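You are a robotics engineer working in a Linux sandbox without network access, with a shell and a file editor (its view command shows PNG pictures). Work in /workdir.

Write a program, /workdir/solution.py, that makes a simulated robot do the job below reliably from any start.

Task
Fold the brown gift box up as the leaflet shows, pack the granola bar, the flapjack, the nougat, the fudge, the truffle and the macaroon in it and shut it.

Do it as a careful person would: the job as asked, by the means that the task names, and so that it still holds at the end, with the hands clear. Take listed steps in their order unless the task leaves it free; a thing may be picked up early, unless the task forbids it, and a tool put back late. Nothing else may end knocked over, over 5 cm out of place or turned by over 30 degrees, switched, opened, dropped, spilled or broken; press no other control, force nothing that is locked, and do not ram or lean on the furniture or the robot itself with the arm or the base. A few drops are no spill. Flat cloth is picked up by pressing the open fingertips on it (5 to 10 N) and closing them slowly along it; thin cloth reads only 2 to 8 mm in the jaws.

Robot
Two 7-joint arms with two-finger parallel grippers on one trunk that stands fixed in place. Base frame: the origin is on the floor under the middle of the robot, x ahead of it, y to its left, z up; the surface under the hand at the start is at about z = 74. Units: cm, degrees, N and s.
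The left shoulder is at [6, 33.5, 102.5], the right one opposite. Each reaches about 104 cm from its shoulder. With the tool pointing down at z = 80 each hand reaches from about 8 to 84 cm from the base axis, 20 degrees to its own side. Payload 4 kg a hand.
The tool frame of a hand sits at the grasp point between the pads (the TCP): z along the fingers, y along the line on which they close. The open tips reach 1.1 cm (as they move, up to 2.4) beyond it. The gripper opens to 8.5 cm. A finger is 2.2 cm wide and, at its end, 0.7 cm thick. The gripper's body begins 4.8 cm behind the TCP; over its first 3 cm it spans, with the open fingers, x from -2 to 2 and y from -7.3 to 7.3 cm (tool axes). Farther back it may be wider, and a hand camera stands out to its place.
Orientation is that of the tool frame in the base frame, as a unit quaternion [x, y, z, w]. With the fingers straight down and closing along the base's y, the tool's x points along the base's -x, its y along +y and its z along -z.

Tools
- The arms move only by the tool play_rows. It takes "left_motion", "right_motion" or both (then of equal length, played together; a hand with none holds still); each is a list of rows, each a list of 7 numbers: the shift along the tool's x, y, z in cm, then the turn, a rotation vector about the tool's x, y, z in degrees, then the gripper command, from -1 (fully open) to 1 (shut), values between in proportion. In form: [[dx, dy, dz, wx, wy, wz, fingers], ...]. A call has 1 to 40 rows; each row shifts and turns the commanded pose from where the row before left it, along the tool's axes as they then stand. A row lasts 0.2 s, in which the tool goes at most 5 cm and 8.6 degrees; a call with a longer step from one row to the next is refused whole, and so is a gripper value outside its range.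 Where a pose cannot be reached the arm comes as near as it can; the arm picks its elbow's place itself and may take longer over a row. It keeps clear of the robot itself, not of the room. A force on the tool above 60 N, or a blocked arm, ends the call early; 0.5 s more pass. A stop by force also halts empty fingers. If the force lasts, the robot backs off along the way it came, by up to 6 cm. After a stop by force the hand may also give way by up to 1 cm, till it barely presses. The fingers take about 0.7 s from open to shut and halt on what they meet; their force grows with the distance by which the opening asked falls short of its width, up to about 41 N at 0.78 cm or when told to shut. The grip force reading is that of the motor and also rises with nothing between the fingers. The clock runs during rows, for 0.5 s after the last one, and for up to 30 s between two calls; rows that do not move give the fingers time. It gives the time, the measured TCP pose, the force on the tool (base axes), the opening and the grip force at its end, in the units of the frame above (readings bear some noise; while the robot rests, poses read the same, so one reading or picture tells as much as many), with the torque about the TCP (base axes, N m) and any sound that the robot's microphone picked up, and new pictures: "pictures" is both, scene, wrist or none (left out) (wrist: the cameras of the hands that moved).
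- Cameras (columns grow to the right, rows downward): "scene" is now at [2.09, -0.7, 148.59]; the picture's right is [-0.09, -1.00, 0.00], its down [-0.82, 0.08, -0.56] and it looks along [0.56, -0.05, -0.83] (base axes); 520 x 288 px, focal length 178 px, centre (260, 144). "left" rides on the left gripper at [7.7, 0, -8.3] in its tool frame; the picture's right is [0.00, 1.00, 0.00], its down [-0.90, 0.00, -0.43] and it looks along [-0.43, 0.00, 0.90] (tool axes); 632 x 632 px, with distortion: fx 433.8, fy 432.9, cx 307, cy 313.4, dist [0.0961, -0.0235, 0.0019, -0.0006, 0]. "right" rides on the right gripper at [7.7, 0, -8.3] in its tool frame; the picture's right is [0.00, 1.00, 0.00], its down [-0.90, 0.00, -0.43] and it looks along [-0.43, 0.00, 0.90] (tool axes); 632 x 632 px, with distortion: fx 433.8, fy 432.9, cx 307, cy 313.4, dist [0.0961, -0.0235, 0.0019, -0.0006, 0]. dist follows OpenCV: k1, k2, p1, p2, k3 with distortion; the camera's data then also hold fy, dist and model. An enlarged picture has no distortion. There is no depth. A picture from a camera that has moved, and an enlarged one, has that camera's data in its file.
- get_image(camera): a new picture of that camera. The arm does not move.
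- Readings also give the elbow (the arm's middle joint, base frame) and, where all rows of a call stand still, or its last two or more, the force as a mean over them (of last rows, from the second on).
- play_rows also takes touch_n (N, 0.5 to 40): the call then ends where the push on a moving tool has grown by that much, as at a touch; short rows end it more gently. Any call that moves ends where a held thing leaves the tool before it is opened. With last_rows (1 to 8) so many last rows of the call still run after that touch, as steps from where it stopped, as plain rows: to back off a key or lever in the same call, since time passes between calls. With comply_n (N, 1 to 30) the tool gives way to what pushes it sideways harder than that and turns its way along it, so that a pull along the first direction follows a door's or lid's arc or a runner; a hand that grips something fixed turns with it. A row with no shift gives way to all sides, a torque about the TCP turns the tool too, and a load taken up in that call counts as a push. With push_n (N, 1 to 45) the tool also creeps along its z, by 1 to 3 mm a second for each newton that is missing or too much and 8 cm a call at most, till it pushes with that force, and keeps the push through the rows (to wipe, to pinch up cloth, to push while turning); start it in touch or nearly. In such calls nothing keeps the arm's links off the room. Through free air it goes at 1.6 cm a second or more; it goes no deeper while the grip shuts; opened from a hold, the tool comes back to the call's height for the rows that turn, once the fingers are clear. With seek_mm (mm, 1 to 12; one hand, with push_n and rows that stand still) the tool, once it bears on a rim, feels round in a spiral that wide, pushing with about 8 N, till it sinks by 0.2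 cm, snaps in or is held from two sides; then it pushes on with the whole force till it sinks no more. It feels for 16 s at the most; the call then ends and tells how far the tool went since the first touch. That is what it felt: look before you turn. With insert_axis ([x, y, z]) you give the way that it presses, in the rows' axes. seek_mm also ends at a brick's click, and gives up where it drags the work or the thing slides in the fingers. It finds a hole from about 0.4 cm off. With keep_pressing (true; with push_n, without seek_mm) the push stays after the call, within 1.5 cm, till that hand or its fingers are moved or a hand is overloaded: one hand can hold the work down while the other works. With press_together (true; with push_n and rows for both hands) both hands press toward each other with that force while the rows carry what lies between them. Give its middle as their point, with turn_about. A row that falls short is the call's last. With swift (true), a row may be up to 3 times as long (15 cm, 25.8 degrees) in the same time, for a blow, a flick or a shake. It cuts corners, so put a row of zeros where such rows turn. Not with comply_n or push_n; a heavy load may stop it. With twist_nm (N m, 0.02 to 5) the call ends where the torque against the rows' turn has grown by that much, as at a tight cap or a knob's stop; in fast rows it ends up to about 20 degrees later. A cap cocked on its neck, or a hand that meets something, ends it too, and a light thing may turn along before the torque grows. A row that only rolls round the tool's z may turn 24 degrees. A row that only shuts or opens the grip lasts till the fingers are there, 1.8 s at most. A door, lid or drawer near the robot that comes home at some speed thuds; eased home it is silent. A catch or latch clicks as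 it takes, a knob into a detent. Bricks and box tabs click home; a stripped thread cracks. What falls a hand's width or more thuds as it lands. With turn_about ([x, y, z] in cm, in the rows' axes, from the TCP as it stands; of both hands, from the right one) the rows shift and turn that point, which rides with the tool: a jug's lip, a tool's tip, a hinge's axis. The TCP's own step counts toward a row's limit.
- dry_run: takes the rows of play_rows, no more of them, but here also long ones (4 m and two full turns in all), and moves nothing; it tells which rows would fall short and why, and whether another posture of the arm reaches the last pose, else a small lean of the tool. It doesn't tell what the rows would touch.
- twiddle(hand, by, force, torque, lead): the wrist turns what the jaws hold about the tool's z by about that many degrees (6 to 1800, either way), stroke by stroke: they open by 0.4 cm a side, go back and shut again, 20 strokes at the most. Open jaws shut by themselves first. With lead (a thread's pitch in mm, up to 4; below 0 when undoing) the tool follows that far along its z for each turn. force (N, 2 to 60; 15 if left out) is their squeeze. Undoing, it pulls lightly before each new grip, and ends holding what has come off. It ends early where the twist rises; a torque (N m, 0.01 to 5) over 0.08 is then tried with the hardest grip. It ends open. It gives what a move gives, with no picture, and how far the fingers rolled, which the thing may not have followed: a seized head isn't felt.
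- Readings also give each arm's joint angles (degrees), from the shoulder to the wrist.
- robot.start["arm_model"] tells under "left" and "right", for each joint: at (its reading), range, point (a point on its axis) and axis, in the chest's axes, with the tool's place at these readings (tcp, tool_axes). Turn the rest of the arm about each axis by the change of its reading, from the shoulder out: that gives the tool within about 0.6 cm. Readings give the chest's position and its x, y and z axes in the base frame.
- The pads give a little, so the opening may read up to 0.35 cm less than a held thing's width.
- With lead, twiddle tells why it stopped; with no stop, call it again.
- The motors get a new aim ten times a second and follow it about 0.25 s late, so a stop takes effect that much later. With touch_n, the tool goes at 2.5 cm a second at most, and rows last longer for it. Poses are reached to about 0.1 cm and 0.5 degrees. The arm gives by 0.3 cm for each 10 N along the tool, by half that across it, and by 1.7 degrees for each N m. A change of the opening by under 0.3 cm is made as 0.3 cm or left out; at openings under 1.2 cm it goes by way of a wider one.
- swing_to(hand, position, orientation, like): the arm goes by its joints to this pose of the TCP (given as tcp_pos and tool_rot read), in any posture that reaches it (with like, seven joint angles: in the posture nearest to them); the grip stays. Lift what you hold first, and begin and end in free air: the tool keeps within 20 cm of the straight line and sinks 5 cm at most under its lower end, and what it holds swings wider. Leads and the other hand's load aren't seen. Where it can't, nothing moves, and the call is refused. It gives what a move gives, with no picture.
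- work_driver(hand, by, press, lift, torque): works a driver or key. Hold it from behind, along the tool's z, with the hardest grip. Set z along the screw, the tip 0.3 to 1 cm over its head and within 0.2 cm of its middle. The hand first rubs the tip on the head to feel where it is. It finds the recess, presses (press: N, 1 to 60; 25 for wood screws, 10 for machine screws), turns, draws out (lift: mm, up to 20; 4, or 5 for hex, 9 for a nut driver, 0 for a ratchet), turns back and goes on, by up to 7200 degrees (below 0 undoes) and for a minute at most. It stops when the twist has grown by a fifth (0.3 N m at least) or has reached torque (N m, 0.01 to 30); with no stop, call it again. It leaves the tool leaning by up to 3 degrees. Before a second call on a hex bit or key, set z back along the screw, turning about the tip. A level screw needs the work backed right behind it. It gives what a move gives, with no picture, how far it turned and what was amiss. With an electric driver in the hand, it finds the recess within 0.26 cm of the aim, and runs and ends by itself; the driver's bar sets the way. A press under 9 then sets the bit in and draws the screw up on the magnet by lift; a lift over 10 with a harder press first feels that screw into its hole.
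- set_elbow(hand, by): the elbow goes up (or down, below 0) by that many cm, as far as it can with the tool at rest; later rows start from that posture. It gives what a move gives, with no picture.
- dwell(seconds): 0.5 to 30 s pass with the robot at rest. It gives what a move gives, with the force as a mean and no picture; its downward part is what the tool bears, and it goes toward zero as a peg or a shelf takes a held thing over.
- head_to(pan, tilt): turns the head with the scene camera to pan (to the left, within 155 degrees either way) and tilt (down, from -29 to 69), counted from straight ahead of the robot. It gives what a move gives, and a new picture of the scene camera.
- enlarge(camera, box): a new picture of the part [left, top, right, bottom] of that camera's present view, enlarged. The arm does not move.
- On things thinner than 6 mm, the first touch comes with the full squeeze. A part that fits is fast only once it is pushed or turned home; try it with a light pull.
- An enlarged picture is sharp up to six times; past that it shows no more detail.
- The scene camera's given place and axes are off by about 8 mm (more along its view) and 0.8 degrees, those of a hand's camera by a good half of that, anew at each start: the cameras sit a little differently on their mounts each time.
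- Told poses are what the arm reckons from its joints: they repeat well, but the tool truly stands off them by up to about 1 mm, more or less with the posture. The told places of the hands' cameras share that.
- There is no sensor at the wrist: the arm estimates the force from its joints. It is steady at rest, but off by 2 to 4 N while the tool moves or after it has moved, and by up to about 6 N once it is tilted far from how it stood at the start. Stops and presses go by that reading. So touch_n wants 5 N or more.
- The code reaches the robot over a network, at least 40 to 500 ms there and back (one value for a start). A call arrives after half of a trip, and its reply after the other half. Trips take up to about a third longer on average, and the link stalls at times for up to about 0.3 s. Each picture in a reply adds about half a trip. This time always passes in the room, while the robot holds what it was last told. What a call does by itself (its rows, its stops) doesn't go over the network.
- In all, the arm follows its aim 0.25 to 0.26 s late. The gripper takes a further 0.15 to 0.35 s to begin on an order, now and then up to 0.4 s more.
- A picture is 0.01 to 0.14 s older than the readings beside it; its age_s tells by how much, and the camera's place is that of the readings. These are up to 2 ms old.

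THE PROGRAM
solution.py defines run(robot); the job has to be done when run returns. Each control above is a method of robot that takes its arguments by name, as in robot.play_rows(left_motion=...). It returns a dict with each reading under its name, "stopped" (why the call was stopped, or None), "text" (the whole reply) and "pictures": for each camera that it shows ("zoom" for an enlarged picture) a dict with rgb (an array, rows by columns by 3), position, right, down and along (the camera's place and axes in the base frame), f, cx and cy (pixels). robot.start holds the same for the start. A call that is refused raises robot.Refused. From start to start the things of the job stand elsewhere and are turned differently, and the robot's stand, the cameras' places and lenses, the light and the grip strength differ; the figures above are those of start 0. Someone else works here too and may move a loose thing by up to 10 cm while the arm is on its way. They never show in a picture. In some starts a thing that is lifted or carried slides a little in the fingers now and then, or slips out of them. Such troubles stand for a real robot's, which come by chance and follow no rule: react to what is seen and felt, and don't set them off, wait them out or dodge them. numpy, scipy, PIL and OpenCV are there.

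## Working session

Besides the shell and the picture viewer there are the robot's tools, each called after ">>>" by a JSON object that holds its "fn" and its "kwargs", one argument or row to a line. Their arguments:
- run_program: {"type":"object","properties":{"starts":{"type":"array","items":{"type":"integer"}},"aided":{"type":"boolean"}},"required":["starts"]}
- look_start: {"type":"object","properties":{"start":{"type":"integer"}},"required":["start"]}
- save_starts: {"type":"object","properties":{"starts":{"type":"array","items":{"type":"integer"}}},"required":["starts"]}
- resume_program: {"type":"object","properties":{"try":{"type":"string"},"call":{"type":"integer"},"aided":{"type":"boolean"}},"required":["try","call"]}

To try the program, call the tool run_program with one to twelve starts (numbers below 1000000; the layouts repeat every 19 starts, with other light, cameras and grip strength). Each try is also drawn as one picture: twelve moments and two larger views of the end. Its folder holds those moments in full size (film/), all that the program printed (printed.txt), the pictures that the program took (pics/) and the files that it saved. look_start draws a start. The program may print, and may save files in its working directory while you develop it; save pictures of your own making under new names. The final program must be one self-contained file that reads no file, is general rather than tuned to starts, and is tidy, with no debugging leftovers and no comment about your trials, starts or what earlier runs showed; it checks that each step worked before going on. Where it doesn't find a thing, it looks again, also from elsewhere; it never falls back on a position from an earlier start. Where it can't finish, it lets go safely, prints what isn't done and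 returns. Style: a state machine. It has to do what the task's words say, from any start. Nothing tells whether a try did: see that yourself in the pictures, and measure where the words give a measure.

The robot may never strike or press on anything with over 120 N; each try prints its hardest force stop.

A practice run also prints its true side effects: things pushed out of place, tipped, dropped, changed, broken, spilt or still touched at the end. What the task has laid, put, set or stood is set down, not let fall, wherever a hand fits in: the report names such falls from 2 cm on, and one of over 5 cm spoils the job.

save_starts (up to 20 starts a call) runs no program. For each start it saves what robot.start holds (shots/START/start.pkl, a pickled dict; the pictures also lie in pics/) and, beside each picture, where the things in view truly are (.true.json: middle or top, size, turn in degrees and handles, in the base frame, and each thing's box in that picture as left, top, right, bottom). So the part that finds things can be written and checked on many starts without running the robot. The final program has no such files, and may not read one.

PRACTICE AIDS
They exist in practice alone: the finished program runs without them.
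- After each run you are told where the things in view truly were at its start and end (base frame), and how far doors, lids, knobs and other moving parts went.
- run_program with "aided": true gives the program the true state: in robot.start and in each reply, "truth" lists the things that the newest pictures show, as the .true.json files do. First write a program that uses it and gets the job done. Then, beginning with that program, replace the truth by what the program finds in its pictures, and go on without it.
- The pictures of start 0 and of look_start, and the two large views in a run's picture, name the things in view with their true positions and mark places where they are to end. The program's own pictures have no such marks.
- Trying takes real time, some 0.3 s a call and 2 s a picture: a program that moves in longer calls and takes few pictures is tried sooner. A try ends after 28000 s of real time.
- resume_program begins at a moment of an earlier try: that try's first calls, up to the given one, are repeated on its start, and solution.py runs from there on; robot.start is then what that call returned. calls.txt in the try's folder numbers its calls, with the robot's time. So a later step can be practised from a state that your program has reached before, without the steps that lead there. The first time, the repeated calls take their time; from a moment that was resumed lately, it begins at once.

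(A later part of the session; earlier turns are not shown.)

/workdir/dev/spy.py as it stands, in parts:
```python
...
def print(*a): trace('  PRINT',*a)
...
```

```bash
cd /workdir && cat sol/g_eyes.py sol/k_job.py
```

```text
# ---------------------------------------------------------------------------------- keeping track

class Scene:
    """What is known about the table, the box and the things round it, and the looks that keep it up."""

    CELL = 0.3
    XS, YS = np.arange(15, 95, CELL), np.arange(-65, 65, CELL)

    def __init__(self, robot, arms):
        self.robot, self.arms = robot, arms
        self.cameras = {name: Camera() for name in ("scene", *HANDS)}
        self.head = self.box = self.near_edge = self.right_edge = None
        self.angles = dict.fromkeys(PANELS, 0.0)
        self.clutter, self.leaflet = [], np.zeros((0, 3))

    def turn_head(self, pan):
        self.head = self.robot.head_to(pan=pan, tilt=56)["pictures"]["scene"]

    def zoom(self, points, margin):
        """An enlarged picture from the head that holds the points, with a margin round them."""
        lens = View(self.head, Camera())
        lens.remount(self.cameras["scene"].mount)
        pixels = lens.project((np.reshape(points, (-1, 1, 3)) + margin * BALL).reshape(-1, 3))
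        full = np.array(lens.shape[::-1])
        half = np.clip(np.ptp(pixels, axis=0), full / 6, full) / 2
        middle = np.clip((pixels.min(axis=0) + pixels.max(axis=0)) / 2, half, full - half)
        reply = self.robot.enlarge(camera="scene", box=[round(v) for v in (*(middle - half), *(middle + half))])
        arms = np.vstack([self.arms.balls(hand) for hand in HANDS]) + (0, 0, 0, 0.6)
        return View(reply["pictures"]["zoom"], self.cameras["scene"], arms)

    def hand_view(self, hand):
        return View(self.robot.get_image(camera=hand)["pictures"][hand], self.cameras[hand])

    def overview(self):
        return self.zoom(TABLE.world([(18, -42, 0), (18, 48, 0), (92, 0, 0)]), 0)

    def box_points(self, names=PANELS):
        """Points on the panels and round their rims, in the box frame."""
        slabs = fold_up(self.angles)
        rims = [carried(slabs[name], RIMS[name][0]) for name in names]
        return np.vstack(rims + [rim[::2] * share + rim.mean(axis=0) * (1 - share) for rim in rims for share in (0.3, 0.65)])

    def find_box(self):
        for pan in (0, 25, -25):
            self.turn_head(pan)
            self.cameras["scene"] = Camera()
            self.box = find_blank(self.overview(), self.angles)
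            if self.box:
                return
        raise Setback("the flat box is not in sight")

    def survey(self, hinges=()):
        """With the hands out of the way: finds the box, measures these hinges and maps the table."""
        wide = self.overview()
        for reach, turns in ((20, sweep(-45, 45, 3)), (1.2, sweep(-3, 3, 1.5))):
            self.box, _ = wide.match(card_evidence(wide), self.box, solids_of(fold_up(self.angles)), reach, turns, 0.4)
        view = self.zoom(self.box.world(self.box_points()), 3)
        self._refit(view)
        for name in hinges:
            self.measure(name)
        if missing_card(view, self.box, self.angles) > 4:
            for name in [name for name in PANELS if name != "base" and "ear" not in name.split()] * 2:
                self.angles[name] = measure_hinge(wide, self.box, self.angles, name, 0, 105)
        self._refit(view)
        self._map_table(wide)

    def measure(self, name):
        """Reads a hinge's angle off a close view of where its panels can be."""
        reach = []
        for angle in (0, 45, 90):
            slabs = fold_up({**self.angles, name: angle})
            reach += solids_of({part: slabs[part] for part in branch(name)})
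        view = self.zoom(self.box.world(np.vstack(reach)), 1)
        low = -30 if name.endswith(" ear") else 0
        self.angles[name] = measure_hinge(view, self.box, self.angles, name, low, 105)

    def confirm(self, tolerance=0.9):
        """With a hand about to touch: brings the box's place up to date, unless it has been moved."""
        before = self.box
        points = self.box_points()
        view = self.zoom(before.world(points), 2)
        self._refit(view)
        shift = np.linalg.norm(self.box.world(points) - before.world(points), axis=1).mean()
        if shift > tolerance or missing_card(view, self.box, self.angles) > 8:
            raise Setback("the box has moved")

    def _refit(self, view):
        loose = [name for name in ("base", "back wall", "lid", "flap", "far side", "far wing", "front wall")
                 if self.angles[name]]
        self.box, self.angles = fit_box(view, self.box, self.angles, loose)

    def _map_table(self, view):
        """Finds the table's edges, the foot of what stands on it, and the small things that lie on it."""
        xs, ys = self.XS, self.YS
        box = ndimage.binary_dilation(view.silhouette(self.box, solids_of(fold_up(self.angles))), iterations=3)
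        free = view.plan(view.table, xs, ys) > 0.5
        self.near_edge = xs[np.argmax(free[:, np.abs(ys) < 40].mean(axis=1) > 0.15)] + 0.7
        self.right_edge = ys[np.argmax(free[(xs > 35) & (xs < 75)].mean(axis=0) > 0.15)]

        taken = view.plan(view.open & ~view.table & ~box, xs, ys) > 0.5
        taken &= (xs[:, None] > self.near_edge + 0.5) & (ys > self.right_edge + 1.5)
        large = cv2.morphologyEx(np.uint8(ndimage.binary_fill_holes(taken)), cv2.MORPH_OPEN, np.ones((5, 61))) > 0
        foot = [(xs[np.argmax(column)], y, 0) for y, column in zip(ys[::3], large.T[::3]) if column.any()]
        self.leaflet = TABLE.world([point + height * (Z + 0.45 * X) for point in foot for height in range(0, 28, 2)]
                                   or np.zeros((0, 3)))
        small = ndimage.binary_opening(taken & ~ndimage.binary_dilation(large, iterations=2), iterations=2)
        labels, count = ndimage.label(ndimage.binary_closing(small, iterations=2))
        cells = [np.nonzero(labels == label) for label in range(1, count + 1)]
        self.clutter = [TABLE.world(np.c_[xs[i], ys[j], 0 * i]) for i, j in cells if len(i) * self.CELL ** 2 > 4]


# ---------------------------------------------------------------------------------- the job

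State = namedtuple("State", "name done work hinges room", defaults=((), ()))

# Where fingers come down beside the card, in the box frame: x from, x to, y from, y to.
BESIDE_SIDE = {"far": (13.5, 17.6, -8, 0), "near": (-17.6, -13.5, -8, 0)}
BESIDE_WING = {"far": (12.2, 16.3, 17.8, 25.8), "near": (-16.3, -12.2, 17.8, 25.8)}
BEFORE_FRONT, BEHIND_LID = (-4.5, 4.5, -26, -8), (-4.5, 4.5, 28, 38)


class Job:
    TRIES = 5

    def __init__(self, robot):
        self.robot = robot
        self.arms = Arms(robot)
        self.scene = Scene(robot, self.arms)
        self.folder = None
        self.tries, self.finished = Counter(), Counter()

    def begin(self):
        for hand in HANDS:
            start = self.arms.aim[hand]
            inside = np.clip(start.pos[1], -25, 45)
            self.arms.move(hand, [shifted(start, Y * (inside - start.pos[1]))._replace(gap=0.0)])
            self.arms.swing_home(hand)
        self.scene.find_box()
        self.equip()
        self.scene.survey()

    def equip(self):
        self.folder = Folder(self.arms, self.scene)

    def states(self):
        """The states in the leaflet's order."""
        folder, scene = self.folder, self.scene

        def stands(least, *names):
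            return lambda: all(scene.angles[name] >= least for name in names)

        def crease(name, enough, least, work, room):
            def done():
                return scene.angles[name] >= (enough if self.finished[name] < 3 else least)
            return State(name, done, lambda: work(self.finished[name]), [name], [room])

        def ears(row):
            names = {end: f"{end} {row} ear" for end in ("near", "far")}
            return State(row + " ears", stands(70, *names.values()),
                         lambda: folder.fold_ears(row, [end for end in names if scene.angles[names[end]] < 70]),
                         list(names.values()))

        return [
            State("cameras", lambda: self.finished["cameras"], self.calibrate),
            *[crease(end + " side", 83, 79, lambda done, end=end: folder.fold_side(end, 3 * done), BESIDE_SIDE[end])
              for end in ENDS],
            ears("back"),
            ears("front"),
            State("front crease", stands(12, "front wall"), folder.lift_front, ["front wall"], [BEFORE_FRONT]),
            State("front wall", stands(80, "front wall"), folder.roll_front, ["front wall"], [BEFORE_FRONT]),
            State("tabs", lambda: self.arms.clicks >= 2, folder.latch_front),
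            State("back crease", stands(4, "back wall"), lambda: folder.lift_back_wall("far"), ["back wall"],
                  [BESIDE_WING["far"]]),
            State("back wall", stands(22, "back wall"), lambda: folder.raise_back_wall(0.5), ["back wall"], [BEHIND_LID]),
            State("lid laid back", lambda: scene.angles["back wall"] < 20, folder.lay_lid_back, ["back wall"]),
            *[crease(end + " wing", 88, 84, lambda done, end=end: folder.fold_wing(end, 3 * done), BESIDE_WING[end])
              for end in ENDS],
            crease("flap", 61, 55, lambda done: folder.fold_flap(7 * done), BEHIND_LID),
            State("lid up", stands(28, "back wall"), lambda: folder.raise_back_wall(5), ["back wall"], [BEHIND_LID]),
            State("lid shut", lambda: scene.angles["back wall"] + scene.angles["lid"] > 173, folder.shut,
                  ["back wall", "lid"], [BEFORE_FRONT]),
        ]

    def calibrate(self):
        """Learns how the three cameras sit, from views of the flat blank with the hands turned all ways."""
        scene, folder = self.scene, self.folder
        views = [scene.zoom(scene.box.world(scene.box_points()), 2)]
        for hand, y in ((folder.front, -9), (folder.back, 23)):
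            for camera in (Y, X, -Y):
                folder.go(hand, folder.pose((3 * camera[0], y, 13), FULL_GAP, camera))
                self.arms.wait(0.5)
                views.append(scene.hand_view(hand))
            folder.withdraw()
        box, worst = calibrate(views, scene.box, scene.angles)
        if worst > 0.25:
            for camera in scene.cameras.values():
                camera.mount = np.zeros(6)
            raise Setback("the cameras' views of the blank do not agree")
        scene.box = box

    def awkwardness(self, box, rooms, later=()):
        """What speaks against a place of the box for work that needs room now, and other room later."""
        scene = self.scene
        x, y, yaw = box.place
        cost = 0.02 * abs(y + 6 * box.side) + 0.03 * (x - scene.near_edge) + 0.05 * abs(yaw) + max(0, abs(yaw) - 8)
        cost += max(0, scene.right_edge + (33 if box.side > 0 else 50) - y)
        for hand, spot in ((self.folder.front, (16, -4, 3)), (self.folder.front, (4, 3, 12)), (self.folder.back, (10, 3, 9))):
            cost += max(0, np.linalg.norm(wrist_of(box.pose(spot)) - SHOULDER[hand]) - WRIST_REACH + 2)
        things = box.local(np.vstack([scene.leaflet[::14], *scene.clutter]))[::3, :2]
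        points = scene.box_points()
        outline = np.column_stack([points.min(axis=0), points.max(axis=0)])[:2].ravel()
        for weight, areas in ((0.5, [outline]), (4, rooms), (0.7, later)):
            for x0, x1, y0, y1 in areas:
                inside = np.minimum(things - (x0, y0), (x1, y1) - things).min(axis=1)
                overhang = scene.near_edge - 1.8 - box.world([(x0, y0, 0), (x0, y1, 0)])[:, 0].min()
                cost += weight * (max([0, *(inside + 0.5)]) + max(0, overhang))
        return cost

    def better_place(self, rooms, later):
        """A place to which the box should be slid before the work goes on, or None."""
        box = self.scene.box
        now = self.awkwardness(box, rooms)
        if now < 1.5:
            return None
        places = [Frame(self.scene.near_edge + x, y, 0, box.side) for x in sweep(14, 20, 0.5) for y in sweep(-20, 24, 2)]
        best = min(places, key=lambda place: 0.03 * np.linalg.norm(place.origin - box.origin)
                   + sum(self.awkwardness(place.moved((by, 0, 0)), rooms, later) for by in (-0.5, 0.5)))
        return best if now > self.awkwardness(best, rooms) + 0.8 else None

    def attempt(self, state):
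        """Runs a state's work once, then withdraws and looks at what came of it."""
        self.tries[state.name] += 1
        try:
            state.work()
            self.finished[state.name] += 1
        except Setback as setback:
            print(f"{state.name}: {setback}")
        self.folder.withdraw()
        if self.scene.angles["base"]:
            self.scene.angles.update({"base": 0.0, "back wall": 5.0})
        self.scene.survey(state.hinges)

    def run(self):
        self.begin()
        states = self.states()
        while states:
            state = states[0]
            if state.done():
                states.pop(0)
                continue
            if self.tries[state.name] >= self.TRIES:
                break
            later = {room for other in states for room in other.room}
            making_room = "room for " + state.name
            place = self.tries[making_room] < self.TRIES and self.better_place(state.room, later)
            self.attempt(State(making_room, None, lambda: self.folder.slide(place)) if place else state)
        print("Not done: " + ", ".join(state.name for state in states) if states else "The box is folded, packed and shut.")


def run(robot):
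    Job(robot).run()
```

```bash
cd /workdir && cat sol/h_folding.py
```

```text
# ---------------------------------------------------------------------------------- folding

ROLLED = {"front wall": 89.5, "wall top": 82.0, "inner wall": 97.0}


class Folder:
    """The moves that fold and shut the box. One hand works from its front, the other from the lid's side."""

    def __init__(self, arms, scene):
        self.arms, self.scene = arms, scene
        self.front, self.back = ("right", "left")[::scene.box.side]
        self.slips = 0

    def pose(self, *args, **kwargs):
        return self.scene.box.pose(*args, **kwargs)

    def lag(self, hand):
        return self.arms.lag(hand) @ self.scene.box.axes

    def own_side(self, hand):
        return Y if hand == self.back else -Y

    def clear_height(self, hand, goal):
        """A height of the tips at which the hand passes over the box on its way."""
        way = np.linspace(tip_of(self.arms.aim[hand]), tip_of(goal), 20)[:, :2]
        points = self.scene.box_points()
        near = cKDTree(way).query(self.scene.box.world(points)[:, :2])[0] < 8
        return max([WALL, *points[near, 2]]) + 2.5

    def go(self, hand, goal):
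        self.arms.move(hand, self.arms.route(hand, goal, self.clear_height(hand, goal)))

    def approach(self, hand, goal):
        """Goes to just above a pose, makes sure of the box, and lowers the hand onto the pose."""
        height = self.clear_height(hand, goal())
        self.go(hand, raised(goal(), height))
        self.scene.confirm()
        self.arms.move(hand, [goal()], step=3)

    def withdraw(self):
        self.arms.go_home({hand: self.clear_height(hand, Arms.HOME[hand]) for hand in HANDS})

    def hold(self, hand, x, y, lean, depth, over=0.0):
        """Presses the card onto the table with shut fingers; the arm's give sets the force."""
        along = leaning(self.own_side(hand), lean)
        self.approach(hand, lambda: self.pose((x, y, over + 1.6), along=along))
        self.arms.move(hand, [self.pose((x, y, 1.6), along=along)], step=1.5)
        self.arms.move(hand, [self.pose((x, y, CARD + PAD_THICKNESS * cos_sin(lean)[1] - depth), along=along)], step=0.5)
        if self.lag(hand)[2] < depth / 2:
            raise Setback("the holding hand found nothing to press on")

    def slide(self, goal):
        """Drags the box one stroke toward a place. The card follows the fingers only in part, and
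        turns only while it slides, so the fingers describe loops where the way is short."""
        box = self.scene.box
        hand = "left" if box.origin[1] + 5 * box.side > 0 else "right"
        spot, gap = (Y, 4.5) if self.scene.angles["far side"] else (5 * Y, 7)
        spin = np.clip(1.5 * (goal.yaw - box.yaw), -36, 36)
        shift = 1.25 * (goal.world(spot) - box.world(spot))
        shift *= min(1, 1.7 * gap / max(np.linalg.norm(shift), 1e-6))
        loops = max(0, round((abs(spin) / 2.5 - np.linalg.norm(shift)) / 8))
        self.approach(hand, lambda: self.pose(spot + 1.5 * Z, gap))
        start = self.pose(spot - 0.15 * Z, gap)
        self.arms.move(hand, [start], step=0.4, rest=1)
        self.arms.move(hand, [Pose(start.pos + t * shift + 1.8 * box.side * (Y - heading(90 + 360 * loops * t)),
                                   rotation(Z * t * spin) @ start.rot, gap) for t in np.linspace(0, 1, 14 + 8 * loops)], rest=1)

    def straddle(self, first, second, out, camera):
        """The open hand with the narrow sides of its two finger tips at two points, from outside."""
        across = unit(second - first)
        along = unit(across * across[2] - Z)
        normal = np.cross(across, along)
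        normal *= np.sign(normal @ out)
        return self.pose((first + second) / 2 + PAD_HALF_WIDTH * normal, 4.0, normal * np.sign(normal @ camera), along)

    def pry(self, hand, edge, out, camera, press, lift, ahead):
        """Gets a finger under an edge that lies on the table: one finger pushes against the edge and
        lifts it by friction while the other slips in. Gives the place of the edge's foot as felt."""
        def at(out1, up1, out2, up2):
            return self.straddle(edge + out1 * out + up1 * Z + 2.65 * ahead, edge + out2 * out + up2 * Z - 2.65 * ahead,
                                 out, camera)

        self.approach(hand, lambda: at(0.8, 1.2, 1.4, 1.2))
        self.arms.move(hand, [at(0.8, -0.2, 1.4, -0.2), at(-0.45, -0.2, 0.15, -0.2)], step=0.4, rest=1)
        lag = self.lag(hand)
        if lag[2] > 0.6:
            raise Setback("the fingers did not get down to the table")
        edge = edge + (lag @ out - 0.38) * out + (lag[2] - 0.2) * Z
        press += (0, -0.1, 0.12)[self.slips % 3]
        inward = -press - 0.07
        self.arms.move(hand, [at(-press, -0.1, 0.6 - press, -0.1), at(inward, lift, inward + 0.6, 0.15),
                              at(inward, lift, inward, 0.15), at(inward + 0.52, lift, inward - 0.08, 0.15),
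                              at(inward + 0.52, 0.15, inward - 0.08, 0.15)], step=0.2, rest=1)
        if self.lag(hand) @ out < 0.2:
            self.slips += 1
            raise Setback("the edge slipped off the fingers")
        return edge

    def bend(self, hand, name, hinge, length, camera, degrees, seconds):
        """Turns a panel up about its hinge and over, and holds it there so that the crease sets."""
        out = PANELS[name].out
        ahead, bite = np.cross(out, Z), 0.225 * length

        def at(radius, height):
            point = hinge + radius * out + height * Z
            return self.straddle(point + 2.65 * ahead, point - 2.65 * ahead, out, camera)

        def arc(angle):
            c, s = cos_sin(angle)
            if angle < 55:
                return at(length * c - np.interp(angle, [25, 50], [0.7, 0.3]), length * s - 0.7)
            if angle < 90:
                return at(length * c + CARD / 2 * s, CARD / 2 + length * s - bite)
            return at((length - bite) * c + CARD / 2 * s, CARD / 2 * (1 - c) + (length - bite) * s)

        if self.scene.angles[name] < 14:
            hinge = self.pry(hand, hinge + length * out, out, camera, 0.55, 0.8, ahead) - length * out
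        else:
            self.approach(hand, lambda: at(length + 0.8, 0.4))
        self.arms.move(hand, [arc(angle) for angle in (16, 20, 25, 30, 36, 43, 50, *sweep(60, degrees, 8.5))])
        self.arms.wait(seconds)
        self.scene.angles[name] = 0.6 * (degrees - 10)
        self.arms.move(hand, [arc(angle) for angle in sweep(degrees, 60, 17)] + [at(2.6, length + 1)])

    def fold_side(self, end, extra):
        self.hold(self.back, 0, 0.5, 45, 1.4)
        self.bend(self.front, end + " side", np.array([8.65 * ENDS[end], -4, 0]), WALL, X, 160 + extra, 7)
        self.scene.angles.update({f"{end} {row} ear": -17.0 for row in ("front", "back")})

    def fold_ears(self, row, ends):
        hand, holder = (self.front, self.back) if row == "front" else (self.back, self.front)
        own = self.own_side(hand)

        def behind(side, angle):
            c, s = cos_sin(angle)
            along, back = own * c - side * X * s, side * X * c + own * s
            stand_off = CARD / 2 + PAD_HALF_WIDTH * abs(back[0]) + PAD_THICKNESS * abs(back[1])
            return self.pose(8.8 * side * X + 7.83 * own + 3.7 * along + stand_off * back + 1.8 * Z)

        self.hold(holder, 0, -0.5 * own[1], 45, 1.4)
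        for end in ends:
            self.approach(hand, lambda: behind(ENDS[end], -45))
            self.arms.move(hand, [behind(ENDS[end], angle) for angle in sweep(-35, 152, 12)])
            self.arms.wait(5)
            self.scene.angles[f"{end} {row} ear"] = 88.0
            self.arms.move(hand, [behind(ENDS[end], angle) for angle in sweep(152, 58, 24)])

    def lift_front(self):
        """Breaks in the front wall's crease, so that the wall stays clear of the table."""
        length = 10.15
        self.hold(self.back, 0, 3.5, 45, 1.7)
        edge = self.pry(self.front, -(8.15 + length) * Y, -Y, Y, 0.5, 1.1, -X)

        def arc(angle, off):
            c, s = cos_sin(angle)
            point = edge + (length * (1 - c) - off) * Y + (length * s - 0.9) * Z
            return self.straddle(point - 2.65 * X, point + 2.65 * X, -Y, Y)

        self.arms.move(self.front, [arc(a, -np.interp(a, [25, 50], [0.5, 0.3])) for a in sweep(8, 56, 3.2)], rest=5)
        self.scene.angles["front wall"] = 22.0
        self.arms.move(self.front, [arc(48, 0), arc(40, 0), arc(30, 0.3), arc(20, 1), arc(20, 2.5)], step=1.5)

    def at_front(self, *points, lean=0.0):
        """Poses of the shut hand at distances before the box's middle and at heights."""
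        return [self.pose((0, -y, z), along=leaning(Y, lean)) for y, z in points]

    def roll_front(self):
        """Stands the front wall up, rolls it over the ears, and pushes the inner wall home and down."""
        arms, front, back, path = self.arms, self.front, self.back, self.at_front
        self.hold(back, 0, 5, 45, 1.7)
        if self.scene.angles["inner wall"] > 25:
            return self.claw_front()
        self.approach(front, lambda: self.pose((0, -21.5, 1.5)))
        arms.move(front, path(*[(9.55 + 10.15 * c, 10.15 * s - 1.6) for c, s in map(cos_sin, sweep(20, 90, 7))]), step=1.5)
        self.scene.angles.update({"front wall": 52.0, "wall top": 35.0, "inner wall": 55.0})
        # Levered over the ears by its free edge, the inner wall bends enough for its tabs to clear the base.
        arms.move(front, path((7.5, 8.3), (6.3, 7.5), (5, 6.9), (3.6, 6.3), (2.8, 5.5), (2.9, 4.1)), step=0.6, rest=8)
        for ease in (0, 0.25, 0.5):
            arms.move(front, path((3.3 + ease, 4.9 + ease), (3.9 + ease, 4.8 + ease), (4, 3.8), (4.2, 2.9)), step=0.25)
            if self.lag(front)[2] < 0.6:
                break
        else:
            raise Setback("the inner wall stays on the ears")
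        arms.move(front, path((4.7, 2.2), (5.5, 2), (6.6, 2), lean=8), step=0.2)
        holding = arms.aim[back]
        arms.play({front: path((7.7, 2), lean=8), back: [shifted(holding, self.scene.box.axes @ Y * 0.8)]}, step=0.15, rest=4)
        arms.move(front, path((7.6, 1.6), (7.6, -0.2), lean=4), step=0.15, rest=8)
        if arms.clicks:
            self.scene.angles.update(ROLLED)
        arms.play({front: path((5.4, 1.3), (4.2, 2.2), (4.2, 8), lean=4), back: [holding]}, step=0.5)

    def claw_front(self):
        """Gathers a wall that has sprung back half rolled between the fingers and closes it."""
        def jaws(inner, outer, height):
            return self.pose((0, -(inner + outer) / 2, height), outer - inner)

        wide, upright, closed = np.array([(7.7, 12.6, 2.4), (5.3, 8.4, 2.4), (7.6, 8.1, 1.8)])
        self.approach(self.front, lambda: jaws(*wide + (0, 0, 6)))
        self.arms.move(self.front, [jaws(*wide)], step=0.6)
        self.arms.move(self.front, [jaws(*at) for at in np.linspace(wide, upright, 7)], step=0.3)
        self.arms.move(self.front, [jaws(*at) for at in np.linspace(upright, closed, 6)], step=0.15, rest=6)
        self.arms.move(self.front, [jaws(*closed - (0, 0, 1.5))], step=0.15, rest=6)
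        if self.arms.clicks:
            self.scene.angles.update(ROLLED)
        self.arms.move(self.front, [jaws(6, 9.7, 1.2)], rest=4)

    def latch_front(self):
        """Presses on the front wall's top till its tabs click into their slots."""
        self.scene.angles.update(ROLLED)
        self.approach(self.front, lambda: self.pose((0, -7.3, 6)))
        self.arms.move(self.front, self.at_front((7.3, 4.1)), step=0.25)
        self.arms.wait(4)

    def lift_back_wall(self, end):
        """Breaks in the back wall's crease by lifting a wing's edge close to it, which spares the lid's."""
        out, radius = ENDS[end] * X, 10.5
        self.hold(self.front, -2 * ENDS[end], 1.5, 0, 2.0)
        edge = self.pry(self.back, 12.2 * out + 21.6 * Y, out, X, 0.42, 1.6, Y)

        def arc(angle, off):
            c, s = cos_sin(angle)
            point = edge + (off - 0.57 - 0.006 * min(angle, 25)) * out + radius * (c - 1) * Y + (radius * s - 0.75) * Z
            return self.straddle(point + 2.65 * Y + 0.7 * out, point - 2.65 * Y, out, X)

        self.arms.move(self.back, [arc(angle, 0) for angle in sweep(7, 47, 4)], rest=10)
        self.scene.angles["back wall"] = 10.0
        self.arms.move(self.back, [arc(37, 0), arc(27, 0), arc(15, 0), arc(15, 2)])

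    def on_lid(self, wall, lid, distance, lean=0.0, gap=0.0):
        """The hand with a finger on the lid's outside, at a distance from the lid's hinge."""
        (wall_c, wall_s), (c, s), (lean_c, lean_s) = cos_sin(wall), cos_sin(wall + lid), cos_sin(lean)
        stand_off = gap / 2 + np.interp(wall + lid + lean, [90, 135], [1.25, PAD_THICKNESS])
        y = 8.15 + 4.8 * wall_c + distance * c + CARD / 2 * s + stand_off * lean_c
        z = CARD / 2 * (1 - c) + 4.8 * wall_s + distance * s - stand_off * lean_s
        return self.pose((0, y, z), gap, X, leaning(Y, lean))

    def raise_back_wall(self, seconds):
        """Stands the back wall upright by the lid's far end and holds it there."""
        length = 20.26 if self.scene.angles["flap"] > 45 else 24.1

        def arc(angle, off):
            c, s = cos_sin(angle)
            return self.pose((0, 8.15 + PAD_HALF_WIDTH + length * c + off, max(0.3, length * s - 2)), camera=Y)

        self.hold(self.front, 0, -3.5, 0, 1.3)
        self.approach(self.back, lambda: arc(0, 3.3))
        self.arms.move(self.back, [arc(0, -0.3)], step=0.5)
        self.arms.move(self.back, [arc(angle, -np.interp(angle, [20, 45], [0.3, 0])) for angle in sweep(6, 90, 3.4)])
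        self.arms.wait(seconds)
        self.scene.angles["back wall"] = 38.0
        self.arms.move(self.back, [arc(angle, (90 - angle) / 25) for angle in sweep(85, 25, 6)] + [arc(25, 6)])

    def lay_lid_back(self):
        """Lays the lid on the table again, where its wings and flap can be creased."""
        self.hold(self.front, 0, -3.5, 0, 1.3)
        c, s = cos_sin(self.scene.angles["back wall"])
        self.approach(self.back, lambda: self.pose((0, 8.15 + 18 * c, 18 * s + 3)))
        self.arms.move(self.back, [self.pose((0, 8.15 + 18 * c, 0.2))], step=0.8)
        self.arms.wait(8)
        self.scene.angles["back wall"] = 9.0

    def hold_lid(self):
        over = 10.25 * np.tan(np.radians(self.scene.angles["back wall"]))
        self.hold(self.front, 0, 18.4, 45, 1.6, over)
        self.scene.angles.update({"back wall": 0.5, "base": 1.0})

    def fold_wing(self, end, extra):
        self.hold_lid()
        self.bend(self.back, end + " wing", np.array([8.2 * ENDS[end], 21.9, 0]), 4.0, X, 162 + extra, 6)

    def fold_flap(self, extra):
        self.hold_lid()
        self.bend(self.back, "flap", 28.26 * Y, 4.0, Y, 118 + extra, 6)

    def shut(self):
        """One open hand pushes the lid over; the other backs the box, then tucks the flap in."""
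        def fence(y, z, lean=10):
            c, s = cos_sin(lean)
            return self.pose((0, y - 5.5 * c, z - 5.5 * s), FULL_GAP, X, leaning(-Y, lean))

        def span(lid, distance, lean, wall=90):
            return self.on_lid(wall, lid, distance, lean, 8.0)

        arms, front, back = self.arms, self.front, self.back
        start = max(self.scene.angles["back wall"] - 20, 5)
        self.approach(back, lambda: span(0, 16.5, 0, start))
        self.approach(front, lambda: fence(-9, 2.2))
        arms.move(front, [fence(-8.3, 2.2)])
        arms.move(back, [span(0, 13.5, 0, wall) for wall in sweep(start, 90, 7)])
        arms.move(back, [span(20, 12, 12), span(35, 10.5, 22), span(48, 9, 27), span(57, 8.1, 27)], step=0.6)
        arms.wait(3)
        arms.move(front, [fence(-11.5, 3), fence(-11.5, 7.2)], step=1)
        arms.move(back, [span(64, 8.1, 27), span(71.5, 8.1, 27)], step=0.5, rest=1)
        arms.move(front, [fence(-8.3, 7.1), fence(-7.4, 6.5), fence(-6.4, 6.3)], step=0.5, rest=1)
        arms.play({back: [span(81, 8, 27)], front: [fence(-6.9, 5.6)]}, step=0.3, rest=1)
        arms.move(front, [fence(-14, 7, 0)])
        self.scene.angles.update({"back wall": 88.0, "lid": 90.0, "flap": 85.0})
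        arms.move(back, [span(86, 8, 22), span(90.5, 8, 18)], step=0.3)
        arms.wait(8)
        arms.move(back, [span(75, 7.5, 15)], step=0.5)
```

```bash
cd /workdir && for f in dev/mk dev/pr dev/mv dev/ed.py dev/off.py dev/spy.py dev/aid.py dev/x1.py dev/mont; do echo "=== $f"; cat $f; done
```

```text
=== dev/mk
#!/usr/bin/env python3
# mk            -> sol + spy ; mk final -> sol only ; mk RUNDIR CALL STATE [extra.py] -> resumable ; mk extra.py
import sys,glob,pickle,py_compile,os
os.chdir('/workdir'); a=sys.argv[1:]
s=''.join(open(f).read() for f in sorted(glob.glob('sol/*.py')))
if a!=['final']:
    s+=open('dev/spy.py').read()
    if a and not a[0].endswith('.py'):
        s+='RESUME='+repr(pickle.dumps((pickle.load(open(f'runs/{a[0]}/snap.pkl','rb'))[int(a[1])],a[2])))+'\n'; a=a[3:]
    for f in a: s+=open(f).read()
open('solution.py','w').write(s); py_compile.compile('solution.py',doraise=True)
=== dev/pr
#!/usr/bin/env python3
# pr [run number] [starts...]: one line per attempt
import sys,glob,re,os
a=sys.argv[1:]; n=a[0] if a and a[0]!='.' else sorted(os.listdir('/workdir/runs'))[-1].split('_')[0]
for d in sorted(glob.glob(f'/workdir/runs/{n}_*')):
    if a[1:] and d.split('start')[1] not in a[1:]: continue
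    s=open(d+'/log.txt').read()
    s=re.sub(r'(#\d+ t=.*)\n   see',r'\1 ->',s); s=re.sub(r' +',' ',s).replace('[ ','[').replace(' ]',']').replace(' | things 6','').replace('room for ','@')
    s=re.sub(r' err \[(\S+) (\S+) (\S+)\]',lambda m:m[0] if max(abs(float(m[1])),abs(float(m[2])),abs(float(m[3]))/3)>.22 else '',s)
    s=re.sub(r'#\d+ t=','',s)
    print('==',d.split('/')[-1]); print('\n'.join(l[:170] for l in s.splitlines()))
=== dev/mv
#!/usr/bin/env python3
# mv [rundir|start] from to [hand]  : compact moves
import sys,glob,re,os
a=sys.argv[1:]; last=sorted(os.listdir('/workdir/runs'))[-1]
d=a[0] if '_' in a[0] else (last if a[0]=='.' else last.split('_')[0]+'_start'+a[0])
lo,hi=int(a[1]),int(a[2]); hand=a[3] if len(a)>3 else None
for l in open(f'/workdir/runs/{d}/moves.txt'):
    m=re.match(r'\s*(?:confirm )?(\d+)',l)
    if not m or not lo<=int(m[1])<=hi: continue
    if hand: l=re.sub(r' [%s] \[[^]]*\] lag \[[^]]*\] F \[[^]]*\] \S+ \S+'%('r' if hand=='l' else 'l'),'',l)
    l=re.sub(r'\s+',' ',l).replace('[ ','[').replace(' ]',']').replace('. ',' ').replace('.]',']').replace(' lag ',' d').replace(' F ',' F')
    l=re.sub(r' [fn]be=\S+','',l) if len(a)<5 else l
    print(l[:230])
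=== dev/ed.py
def sub(f,old,new):
    f='/workdir/'+f; s=open(f).read(); assert s.count(old)==1,(s.count(old),old[:60]); open(f,'w').write(s.replace(old,new))
def between(f,a,b,new):
    f='/workdir/'+f; s=open(f).read(); assert s.count(a)==1,(s.count(a),a); i=s.index(a); j=s.index(b,i+1) if b else len(s); open(f,'w').write(s[:i]+new+s[j:])
=== dev/off.py
# offline helpers: exec the solution parts
import glob,json,pickle,time,os,sys
exec(''.join(open(f).read() for f in sorted(glob.glob('/workdir/sol/*.py'))))
np.set_printoptions(precision=2,suppress=True,linewidth=200)
def load(path):
    path=path[:-4] if path.endswith('.png') else path
    c=json.load(open(path+'.json')); c['rgb']=cv2.imread(path+'.png')[...,::-1].copy(); return c
PIV={'right side':(8.65,0),'left side':(-8.65,0),'front wall':(0,-8.15),'back wall':(0,8.15)}
FLATP={'lid':((0,12.95),(0,20.63)),'lid flap':((0,28.26),(0,30.23)),'inner wall':((0,-13.65),(0,-16.02)),'wall top':((0,-12.95),(0,-13.33)),'right lid wing':((8.2,20.63),(10.05,20.92)),'left lid wing':((-8.2,20.63),(-10.05,20.92)),
 'right front ear':((11.12,-7.84),(11.06,-10.76)),'left front ear':((-11.12,-7.84),(-11.06,-10.76)),'right back ear':((11.12,7.8),(11.04,10.51)),'left back ear':((-11.12,7.8),(-11.04,10.51))}
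def true_frame(fresh):
    k=fresh.get('inside'); A=[];W=[]
    if k: A=[(0,0.16)]; W=[k['top'][:2]]
    k=k or fresh['brown gift box']
    for n,v in fresh.items():
        if n in PIV: A.append(PIV[n]); W.append(v['pivot'][:2])
        if n in FLATP and v['centre'][2]<74.5 and v['pivot'][2]<74.5: A+=FLATP[n]; W+=[v['pivot'][:2],v['centre'][:2]]
    A=np.array(A)@[1,1j]; W=np.array(W)@[1,1j]
    r=((W-W.mean())*np.conj(A-A.mean())).sum()+33*np.exp(1j*np.radians(k['yaw'])); r/=abs(r); c=W.mean()-r*A.mean(); yaw=np.degrees(np.angle(r))
    return Frame(c.real,c.imag,yaw,1) if abs(yaw)<90 else Frame(c.real,c.imag,wrap(yaw+180),-1)
FLAT0={n:0. for n in PANELS}
def draw(view,frame,angles,sc=2,edges=None):
    im=cv2.resize((255*(view.picture['rgb'][...,::-1]/255)**.75).astype(np.uint8),None,fx=sc,fy=sc,interpolation=cv2.INTER_CUBIC)
    for n,s in fold_up(angles).items():
        cv2.polylines(im,[np.int32(((view.project(frame.world(carried(s,PANELS[n].corners)))+.5)*sc-.5)*16)],True,(255,80,0),1,cv2.LINE_AA,4)
    if edges is not None:
        for p in edges.found: cv2.circle(im,np.int32((p+.5)*sc),1,(0,0,255),-1)
    return im
def views(run): return {r['n']:dict(r,run=run) for r in pickle.load(open(f'/workdir/runs/{run}/views.pkl','rb'))}
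def view_of(r):
    c=Camera(); c.mount=r['mount']; c.table_tone=r['tone']
    return View(dict(r['pic'],rgb=cv2.imread(f"/workdir/runs/{r['run']}/v{r['n']:03d}.png")[...,::-1].copy()),c,r['hidden'])
def show(ims,cols=2,sc=1):
    ims=[cv2.resize(i if i.ndim==3 else cv2.cvtColor(np.uint8(np.clip(i*255.,0,255)),cv2.COLOR_GRAY2BGR),None,fx=sc,fy=sc,interpolation=cv2.INTER_AREA if sc<1 else cv2.INTER_LINEAR) for i in ims]
    h=max(i.shape[0] for i in ims); w=max(i.shape[1] for i in ims)
    ims=[np.pad(i,((0,h-i.shape[0]),(0,w-i.shape[1]),(0,0))) for i in ims]
    while len(ims)%cols: ims.append(ims[0]*0)
    cv2.imwrite('/workdir/tmp/a.png',np.vstack([np.hstack(ims[i:i+cols]) for i in range(0,len(ims),cols)]))
def bgr(v): return (255*(v.picture['rgb'][...,::-1]/255)**.75).astype(np.uint8)
=== dev/spy.py

# ---- development aid
import json, time, pickle, traceback
np.set_printoptions(precision=2,suppress=True,linewidth=200)
_log=open('log.txt','w'); _calls=open('moves.txt','w')
def trace(*a): _print(*a,file=_log,flush=True)
_print=print
def print(*a): trace('  PRINT',*a)
PIV={'right side':(8.65,0),'left side':(-8.65,0),'front wall':(0,-8.15),'back wall':(0,8.15)}
FLATP={'lid':((0,12.95),(0,20.63)),'lid flap':((0,28.26),(0,30.23)),'inner wall':((0,-13.65),(0,-16.02)),'wall top':((0,-12.95),(0,-13.33)),'right lid wing':((8.2,20.63),(10.05,20.92)),'left lid wing':((-8.2,20.63),(-10.05,20.92)),
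 'right front ear':((11.12,-7.84),(11.06,-10.76)),'left front ear':((-11.12,-7.84),(-11.06,-10.76)),'right back ear':((11.12,7.8),(11.04,10.51)),'left back ear':((-11.12,7.8),(-11.04,10.51))}
def true_frame(fresh):
    k=fresh.get('inside'); A=[];W=[]
    if k: A=[(0,0.16)]; W=[k['top'][:2]]
    k=k or fresh['brown gift box']
    for n,v in fresh.items():
        if n in PIV: A.append(PIV[n]); W.append(v['pivot'][:2])
        if n in FLATP and v['centre'][2]<74.5 and v['pivot'][2]<74.5: A+=FLATP[n]; W+=[v['pivot'][:2],v['centre'][:2]]
    A=np.array(A)@[1,1j]; W=np.array(W)@[1,1j]
    r=((W-W.mean())*np.conj(A-A.mean())).sum()+33*np.exp(1j*np.radians(k['yaw'])); r/=abs(r); c=W.mean()-r*A.mean(); yaw=np.degrees(np.angle(r))
    return Frame(c.real,c.imag,yaw,1) if abs(yaw)<90 else Frame(c.real,c.imag,wrap(yaw+180),-1)

KNOWN=('time_s','left_','right_','chest','head pan','left joints allow','right joints allow','stops so far','hardest press','picture','truth')
def short(n): return ''.join(w[0] for w in n.split())+('g' if 'wing' in n else '')
class Spy:
    def __init__(s,robot):
        s._r=robot; s.start=robot.start; s.Refused=robot.Refused; s.fresh={}; s.n=0; s.t=0; s.rec=[]; s._note(robot.start)
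    def _note(s,r):
        t=r.get('truth'); s.t=r.get('time_s',s.t)
        if t: s.fresh={k['name'].replace('brown gift box ',''):k for k in (t['things'] if isinstance(t,dict) else t)}
    def __getattr__(s,name):
        def f(**k):
            r=getattr(s._r,name)(**k); s.n+=1; s._note(r)
            for p in (r.get('pictures') or {}).values(): p['n']=s.n
            if name in('play_rows','dwell','swing_to','set_elbow'):
                for l in r['text'].split('\n'):
                    if not l.startswith(KNOWN) and 'left the tool' not in l and not (name=='swing_to' and 'leant' not in l and 'stop' not in l): trace('   TEXT',s.n,l[:200])
                b=JOB.scene.box or TABLE
                who='/'.join(f.name for f in traceback.extract_stack()[-7:-1] if f.name not in('play','move','wait','f','<lambda>','attempt','run','g'))
                out=[]
                for h in HANDS:
                    p=Pose(np.array(r[h+'_tcp_pos']),Rotation.from_quat(r[h+'_tool_rot']).as_matrix(),r[h+'_opening'])
                    if tip_of(p)[2]<97: out+=[h[0],b.local(tip_of(p)).round(1),'lag',(p.pos-JOB.arms.aim[h].pos)@b.axes,'F',(np.array(r[h+'_wrist_force'])@b.axes).round(),r[h+'_opening'],round(r[h+'_finger_force'])]
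                _print(s.n,round(s.t),who,*out,'E',round(r['right_elbow'][1]),s.ang(),'STOP' if r['stopped'] else '',file=_calls,flush=True)
            return r
        return f
    def true_angles(s):
        k=s.fresh.get('inside') or s.fresh.get('brown gift box')
        if not k: return {}
        m=dict(zip(('right','left')[::1 if abs(k['yaw'])<90 else -1],('far','near')))
        return {' '.join(m.get(w,w) for w in n.replace('lid wing','wing').replace('lid flap','flap').split()):v['now'] for n,v in s.fresh.items() if 'now' in v}
    def ang(s): return ' '.join(f'{short(n)}={v:.0f}' for n,v in sorted(s.true_angles().items()) if abs(v)>1.5)
    def cmp(s):
        sc=JOB.scene; ta=s.true_angles(); err=''
        if 'inside' in s.fresh or 'brown gift box' in s.fresh: err=sc.box.place-true_frame(s.fresh).place
        return f'{sc.box.place.round(1)} err {err} '+' '.join(f'{short(n)}={v:.0f}'+(f'/{ta[n]:.0f}' if n in ta else '') for n,v in sc.angles.items() if (n in ta and abs(v-ta[n])>2.5) or abs(v-s.last.get(n,0))>2.5)
    last={}
def wrap_method(cls,name,after=None,before=None):
    old=getattr(cls,name)
    def g(self,*a,**k):
        if before: before(self,*a,**k)
        try: return old(self,*a,**k)
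        finally:
            if after: after(self,*a,**k)
    setattr(cls,name,g)
def _view(self,picture,camera,hidden=()):
    if picture is JOB.scene.head: return
    sc=JOB.scene; name=f'v{SPY.n:03d}'
    cv2.imwrite(name+'.png',np.asarray(picture['rgb'])[...,::-1])
    SPY.rec.append(dict(n=SPY.n,who=[f.name for f in traceback.extract_stack()[-9:-2] if f.name!='g'],pic={k:v for k,v in picture.items() if k!='rgb'},mount=camera.mount,tone=camera.table_tone,hidden=hidden,box=sc.box and (*sc.box.place,sc.box.side),angles=dict(sc.angles),truth=SPY.fresh,true_angles=SPY.true_angles(),hands={h:tuple(JOB.arms.measured(h)) for h in HANDS}))
def snapshot():
    sc=JOB.scene
    pickle.dump(SPY.rec,open('views.pkl','wb'))
    SNAP[SPY.n]=dict(box=(*sc.box.place,sc.box.side),angles=dict(sc.angles),cams={k:(c.mount,c.table_tone) for k,c in sc.cameras.items()},finished=dict(JOB.finished),clicks=JOB.arms.clicks)
    pickle.dump(SNAP,open('snap.pkl','wb'))
SNAP={}
def _surveyed(self,*a,**k):
    trace('   see',SPY.n,SPY.cmp(),'| things',len(self.clutter)); SPY.last=dict(self.angles); snapshot()
def _confirmed(self,*a,**k):
    _print('   confirm',SPY.n,SPY.cmp(),file=_calls,flush=True)
wrap_method(View,'__init__',_view); wrap_method(Scene,'survey',_surveyed); wrap_method(Scene,'confirm',_confirmed)
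wrap_method(Job,'attempt',before=lambda self,state: trace(f'#{SPY.n} t={SPY.t:.0f} {state.name}'))
RESUME=None
def prepare(): pass
def run(robot):
    global SPY,JOB
    SPY=Spy(robot); JOB=Job(SPY)
    if RESUME:
        snap,first=pickle.loads(RESUME)
        def begin():
            sc=JOB.scene; sc.head=SPY.get_image(camera='scene')['pictures']['scene']; sc.box=Frame(*snap['box']); sc.angles=snap['angles']
            for k,(m,t) in snap['cams'].items(): sc.cameras[k].mount=m; sc.cameras[k].table_tone=t
            JOB.finished.update(snap['finished']); JOB.arms.clicks=snap['clicks']; JOB.equip()
            for h in HANDS: JOB.arms.swing_home(h)
            sc.survey()
        JOB.begin=begin; old=JOB.states
        def states():
            st=old(); return st[[s.name for s in st].index(first):]
        JOB.states=states
    prepare()
    try: JOB.run()
    except SystemExit: pass
    except BaseException: trace(traceback.format_exc()[-1500:])
    pickle.dump(SPY.rec,open('views.pkl','wb')); trace('END',SPY.n,round(SPY.t),SPY.ang())
=== dev/aid.py
# ---- development aid
import json, time, pickle
np.set_printoptions(precision=2,suppress=True,linewidth=200)
_log=open('log.txt','w')
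def trace(*a): print(*a,file=_log,flush=True)
PIV={'right side':(8.65,0),'left side':(-8.65,0),'front wall':(0,-8.15),'back wall':(0,8.15)}
FLAT={'lid':((0,12.95),(0,20.63)),'lid flap':((0,28.26),(0,30.23)),'inner wall':((0,-13.65),(0,-16.02)),'wall top':((0,-12.95),(0,-13.33)),'right lid wing':((8.2,20.63),(10.05,20.92)),'left lid wing':((-8.2,20.63),(-10.05,20.92)),
 'right front ear':((11.12,-7.84),(11.06,-10.76)),'left front ear':((-11.12,-7.84),(-11.06,-10.76)),'right back ear':((11.12,7.8),(11.04,10.51)),'left back ear':((-11.12,7.8),(-11.04,10.51))}
KNOWN=('time_s','left_','right_','chest','head pan','left joints allow','right joints allow','stops so far','hardest press','picture','truth')
class Spy:
    def __init__(s,robot):
        s._r=robot; s.start=robot.start; s.Refused=robot.Refused; s.fresh={}; s.seen={}; s.n=0; s.t=0; s._note(robot.start)
    def _note(s,r):
        t=r.get('truth'); s.t=r.get('time_s',s.t)
        if t: s.fresh={k['name'].replace('brown gift box ',''):k for k in (t['things'] if isinstance(t,dict) else t)}
    def __getattr__(s,name):
        def f(**k):
            r=getattr(s._r,name)(**k); s.n+=1; s._note(r)
            if name in('play_rows','dwell','swing_to','set_elbow'):
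                for l in r['text'].split('\n'):
                    if not l.startswith(KNOWN): trace('   TEXT',s.n,l)
            if r.get('pictures') and r.get('truth'): s.seen[s.n]=s.fresh; pickle.dump(s.seen,open('truth.pkl','wb'))
            return r
        return f
    def ang(s):
        k=s.fresh.get('brown gift box')
        return f'#{s.n} t={s.t:.0f} '+' '.join(f"{''.join(w[0] for w in n.split())}={v['now']:.0f}" for n,v in sorted(s.fresh.items()) if 'now' in v and abs(v['now'])>0.9)+(f" box {k['centre']} {k['yaw']} {k['tilt']}" if k else '')
    def frame(s):
        k=s.fresh.get('inside'); A=[];W=[]
        if k: A=[(0,0.16)]; W=[k['top'][:2]]
        k=k or s.fresh['brown gift box']
        for n,v in s.fresh.items():
            if n in PIV: A.append(PIV[n]); W.append(v['pivot'][:2])
            if n in FLAT and v['centre'][2]<74.5 and v['pivot'][2]<74.5: A+=FLAT[n]; W+=[v['pivot'][:2],v['centre'][:2]]
        A=np.array(A)@[1,1j]; W=np.array(W)@[1,1j]
        r=((W-W.mean())*np.conj(A-A.mean())).sum()+33*np.exp(1j*np.radians(k['yaw'])); r/=abs(r); c=W.mean()-r*A.mean(); yaw=np.degrees(np.angle(r))
        return Frame([c.real,c.imag,74.],yaw,1) if abs(yaw)<90 else Frame([c.real,c.imag,74.],wrap(yaw+180),-1)
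=== dev/x1.py
def prepare():
    def stop(self,*a): raise SystemExit
    Folder.lift_back_wall=stop; Job.TRIES=2; Job.better_place=lambda *a:None
=== dev/mont
#!/usr/bin/env python3
import sys,glob,cv2,numpy as np
# mont cols scale files...
import os; os.system("rm -f /workdir/tmp/a.png")
cols=int(sys.argv[1]); sc=float(sys.argv[2]); fs=sys.argv[3:]
ims=[]
for f in fs:
    im=cv2.imread(f); im=(255*(im/255)**0.75).astype(np.uint8)
    if ims: im=cv2.resize(im,ims[0].shape[1::-1],interpolation=cv2.INTER_AREA)
    else: im=cv2.resize(im,None,fx=sc,fy=sc,interpolation=cv2.INTER_AREA if sc<1 else cv2.INTER_CUBIC)
    cv2.putText(im,f.split('/')[-1][:-4],(3,12),0,0.4,(0,255,255),1); ims.append(im)
while len(ims)%cols: ims.append(ims[0]*0)
cv2.imwrite('/workdir/tmp/a.png',np.vstack([np.hstack(ims[i:i+cols]) for i in range(0,len(ims),cols)]))
```

```bash
cd /workdir && ls runs/034_start22/pics runs/034_start22 | head -60; ls shots shots/0 | head -50; ls runs/042_start0 | head -100 | tr '\n' ' '
```

```text
runs/034_start22:
calls.txt
film
film.png
log.txt
pics
printed.txt
solution.py
truth.pkl

runs/034_start22/pics:
000_left.json
000_left.png
000_right.json
000_right.png
000_scene.json
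000_scene.png
003_scene.json
003_scene.png
004_zoom.json
004_zoom.png
005_zoom.json
005_zoom.png
006_zoom.json
006_zoom.png
007_zoom.json
007_zoom.png
009_left.json
009_left.png
012_left.json
012_left.png
014_left.json
014_left.png
018_right.json
018_right.png
021_right.json
021_right.png
023_right.json
023_right.png
027_left.json
027_left.png
031_left.json
031_left.png
035_right.json
035_right.png
038_scene.json
038_scene.png
044_scene.json
044_scene.png
045_zoom.json
045_zoom.png
shots:
0
1
10
11
12
13
14
15
16
17
18
2
3
4
5
6
7
8
9

shots/0:
pics
start.pkl
calls.txt film film.png log.txt moves.txt pics printed.txt snap.pkl solution.py v006.png v007.png v008.png v010.png v015.png v016.png v017.png v020.png v023.png v026.png v030.png v033.png v036.png v039.png v040.png v042.png v047.png v055.png v056.png v057.png v059.png v064.png v072.png v073.png v074.png v076.png v081.png v087.png v093.png v094.png v095.png v096.png v098.png v103.png v109.png v115.png v116.png v117.png v118.png v120.png v125.png v132.png v133.png v134.png v136.png v141.png v150.png v151.png v152.png v154.png v159.png v166.png v167.png v168.png v170.png v175.png v182.png v183.png v184.png v186.png v191.png v197.png v198.png v199.png v201.png v206.png v214.png v215.png v216.png v218.png v223.png v231.png v232.png v233.png v235.png v240.png v249.png v250.png v251.png v253.png v258.png v265.png v266.png v267.png v269.png v272.png v289.png v290.png v291.png v292.png views.pkl 
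```

```bash
cd /workdir && python3 - <<'E'
import json,glob
print(open(glob.glob('shots/0/pics/*scene.true.json')[0]).read()[:4500])
E
```

```text
{"time_s": 0.0, "things": [{"name": "brown gift box", "centre": [45.6, -4.4, 74.1], "size": [17.3, 16.3, 0.3], "yaw": 13.0, "tilt": 0, "foot_top_z": [74.0, 74.3], "box": [239, 138, 282, 177]}, {"name": "granola bar", "centre": [62.2, 20.0, 74.8], "size": [2.8, 6.2, 1.7], "yaw": -64.0, "tilt": 0, "foot_top_z": [74.0, 75.7], "box": [206, 127, 215, 138]}, {"name": "brown gift box inside", "top": [45.5, -4.2, 74.3], "size": [14.6, 12.6], "yaw": 13.0}, {"name": "flapjack", "centre": [66.6, 5.4, 74.9], "size": [3.6, 4.6, 1.8], "yaw": 64.0, "tilt": 0, "foot_top_z": [74.0, 75.8], "box": [233, 119, 243, 128]}, {"name": "nougat", "centre": [67.0, -13.9, 75.0], "size": [2.4, 5.0, 2.0], "yaw": -178.0, "tilt": 0, "foot_top_z": [74.0, 76.0], "box": [268, 118, 278, 124]}, {"name": "fudge", "centre": [70.9, -20.9, 75.0], "size": [3.2, 3.2, 2.0], "yaw": -83.0, "tilt": 0, "foot_top_z": [74.0, 76.0], "box": [281, 111, 288, 118]}, {"name": "truffle", "centre": [69.5, -6.0, 75.1], "size": [3.5, 3.5, 2.2], "yaw": 135.0, "tilt": 0, "foot_top_z": [74.0, 76.2]}, {"name": "macaroon", "centre": [63.3, -19.9, 75.1], "size": [3.5, 3.5, 2.2], "yaw": -180.0, "tilt": 0, "foot_top_z": [74.0, 76.2], "box": [282, 122, 288, 128]}, {"name": "brown gift box inner wall", "centre": [49.2, -20.0, 74.1], "handles": [[49.5, -21.5, 74.1]], "moves": "turns", "axis": [-0.97, -0.22, 0.0], "pivot": [48.6, -17.7, 74.1], "now": 0.0, "shut_open": [90.0, 0.0], "box": [279, 134, 301, 163]}, {"name": "brown gift box wall top", "centre": [48.6, -17.4, 74.1], "moves": "turns", "axis": [-0.97, -0.22, 0.0], "pivot": [48.5, -17.0, 74.1], "now": -0.0, "shut_open": [90.0, 0.0], "box":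 [278, 136, 292, 163]}, {"name": "brown gift box front wall", "centre": [48.0, -14.7, 74.1], "moves": "turns", "axis": [-0.97, -0.22, 0.0], "pivot": [47.4, -12.3, 74.1], "now": -0.0, "shut_open": [90.0, 0.0], "box": [269, 136, 291, 167]}, {"name": "brown gift box lid", "centre": [41.0, 15.7, 74.1], "moves": "turns", "axis": [0.97, 0.22, 0.0], "pivot": [42.7, 8.2, 74.1], "now": 0.0, "shut_open": [90.0, 0.0], "box": [198, 150, 237, 189]}, {"name": "brown gift box back wall", "centre": [43.2, 5.9, 74.1], "moves": "turns", "axis": [0.97, 0.22, 0.0], "pivot": [43.8, 3.6, 74.1], "now": -0.0, "shut_open": [90.0, 0.0], "box": [229, 146, 248, 180]}, {"name": "brown gift box right front ear", "centre": [58.8, -12.4, 74.1], "handles": [[58.9, -14.7, 74.1]], "moves": "turns", "axis": [-0.97, -0.22, 0.0], "pivot": [58.2, -9.5, 74.1], "now": -0.0, "shut_open": [90.0, 0.0], "box": [266, 130, 279, 138]}, {"name": "brown gift box right lid wing", "centre": [50.7, 18.3, 74.1], "handles": [[51.8, 19.6, 74.1]], "moves": "turns", "axis": [0.22, -0.97, 0.0], "pivot": [49.0, 17.6, 74.1], "now": 0.0, "shut_open": [90.0, 0.0], "box": [200, 146, 228, 157]}, {"name": "brown gift box right back ear", "centre": [54.0, 8.3, 74.1], "handles": [[53.1, 10.2, 74.1]], "moves": "turns", "axis": [0.97, 0.22, 0.0], "pivot": [54.7, 5.7, 74.1], "now": 0.0, "shut_open": [90.0, 0.0], "box": [227, 139, 239, 149]}]}
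```

```bash
cd /workdir && dev/mont 2 1 runs/034_start22/pics/006_zoom.png runs/034_start22/pics/007_zoom.png runs/034_start23/pics/006_zoom.png runs/034_start23/pics/007_zoom.png runs/034_start36/pics/006_zoom.png runs/034_start36/pics/007_zoom.png; python3 -c "
import cv2;print(cv2.imread('/workdir/tmp/a.png').shape)"
```

```text
(864, 1040, 3)
```

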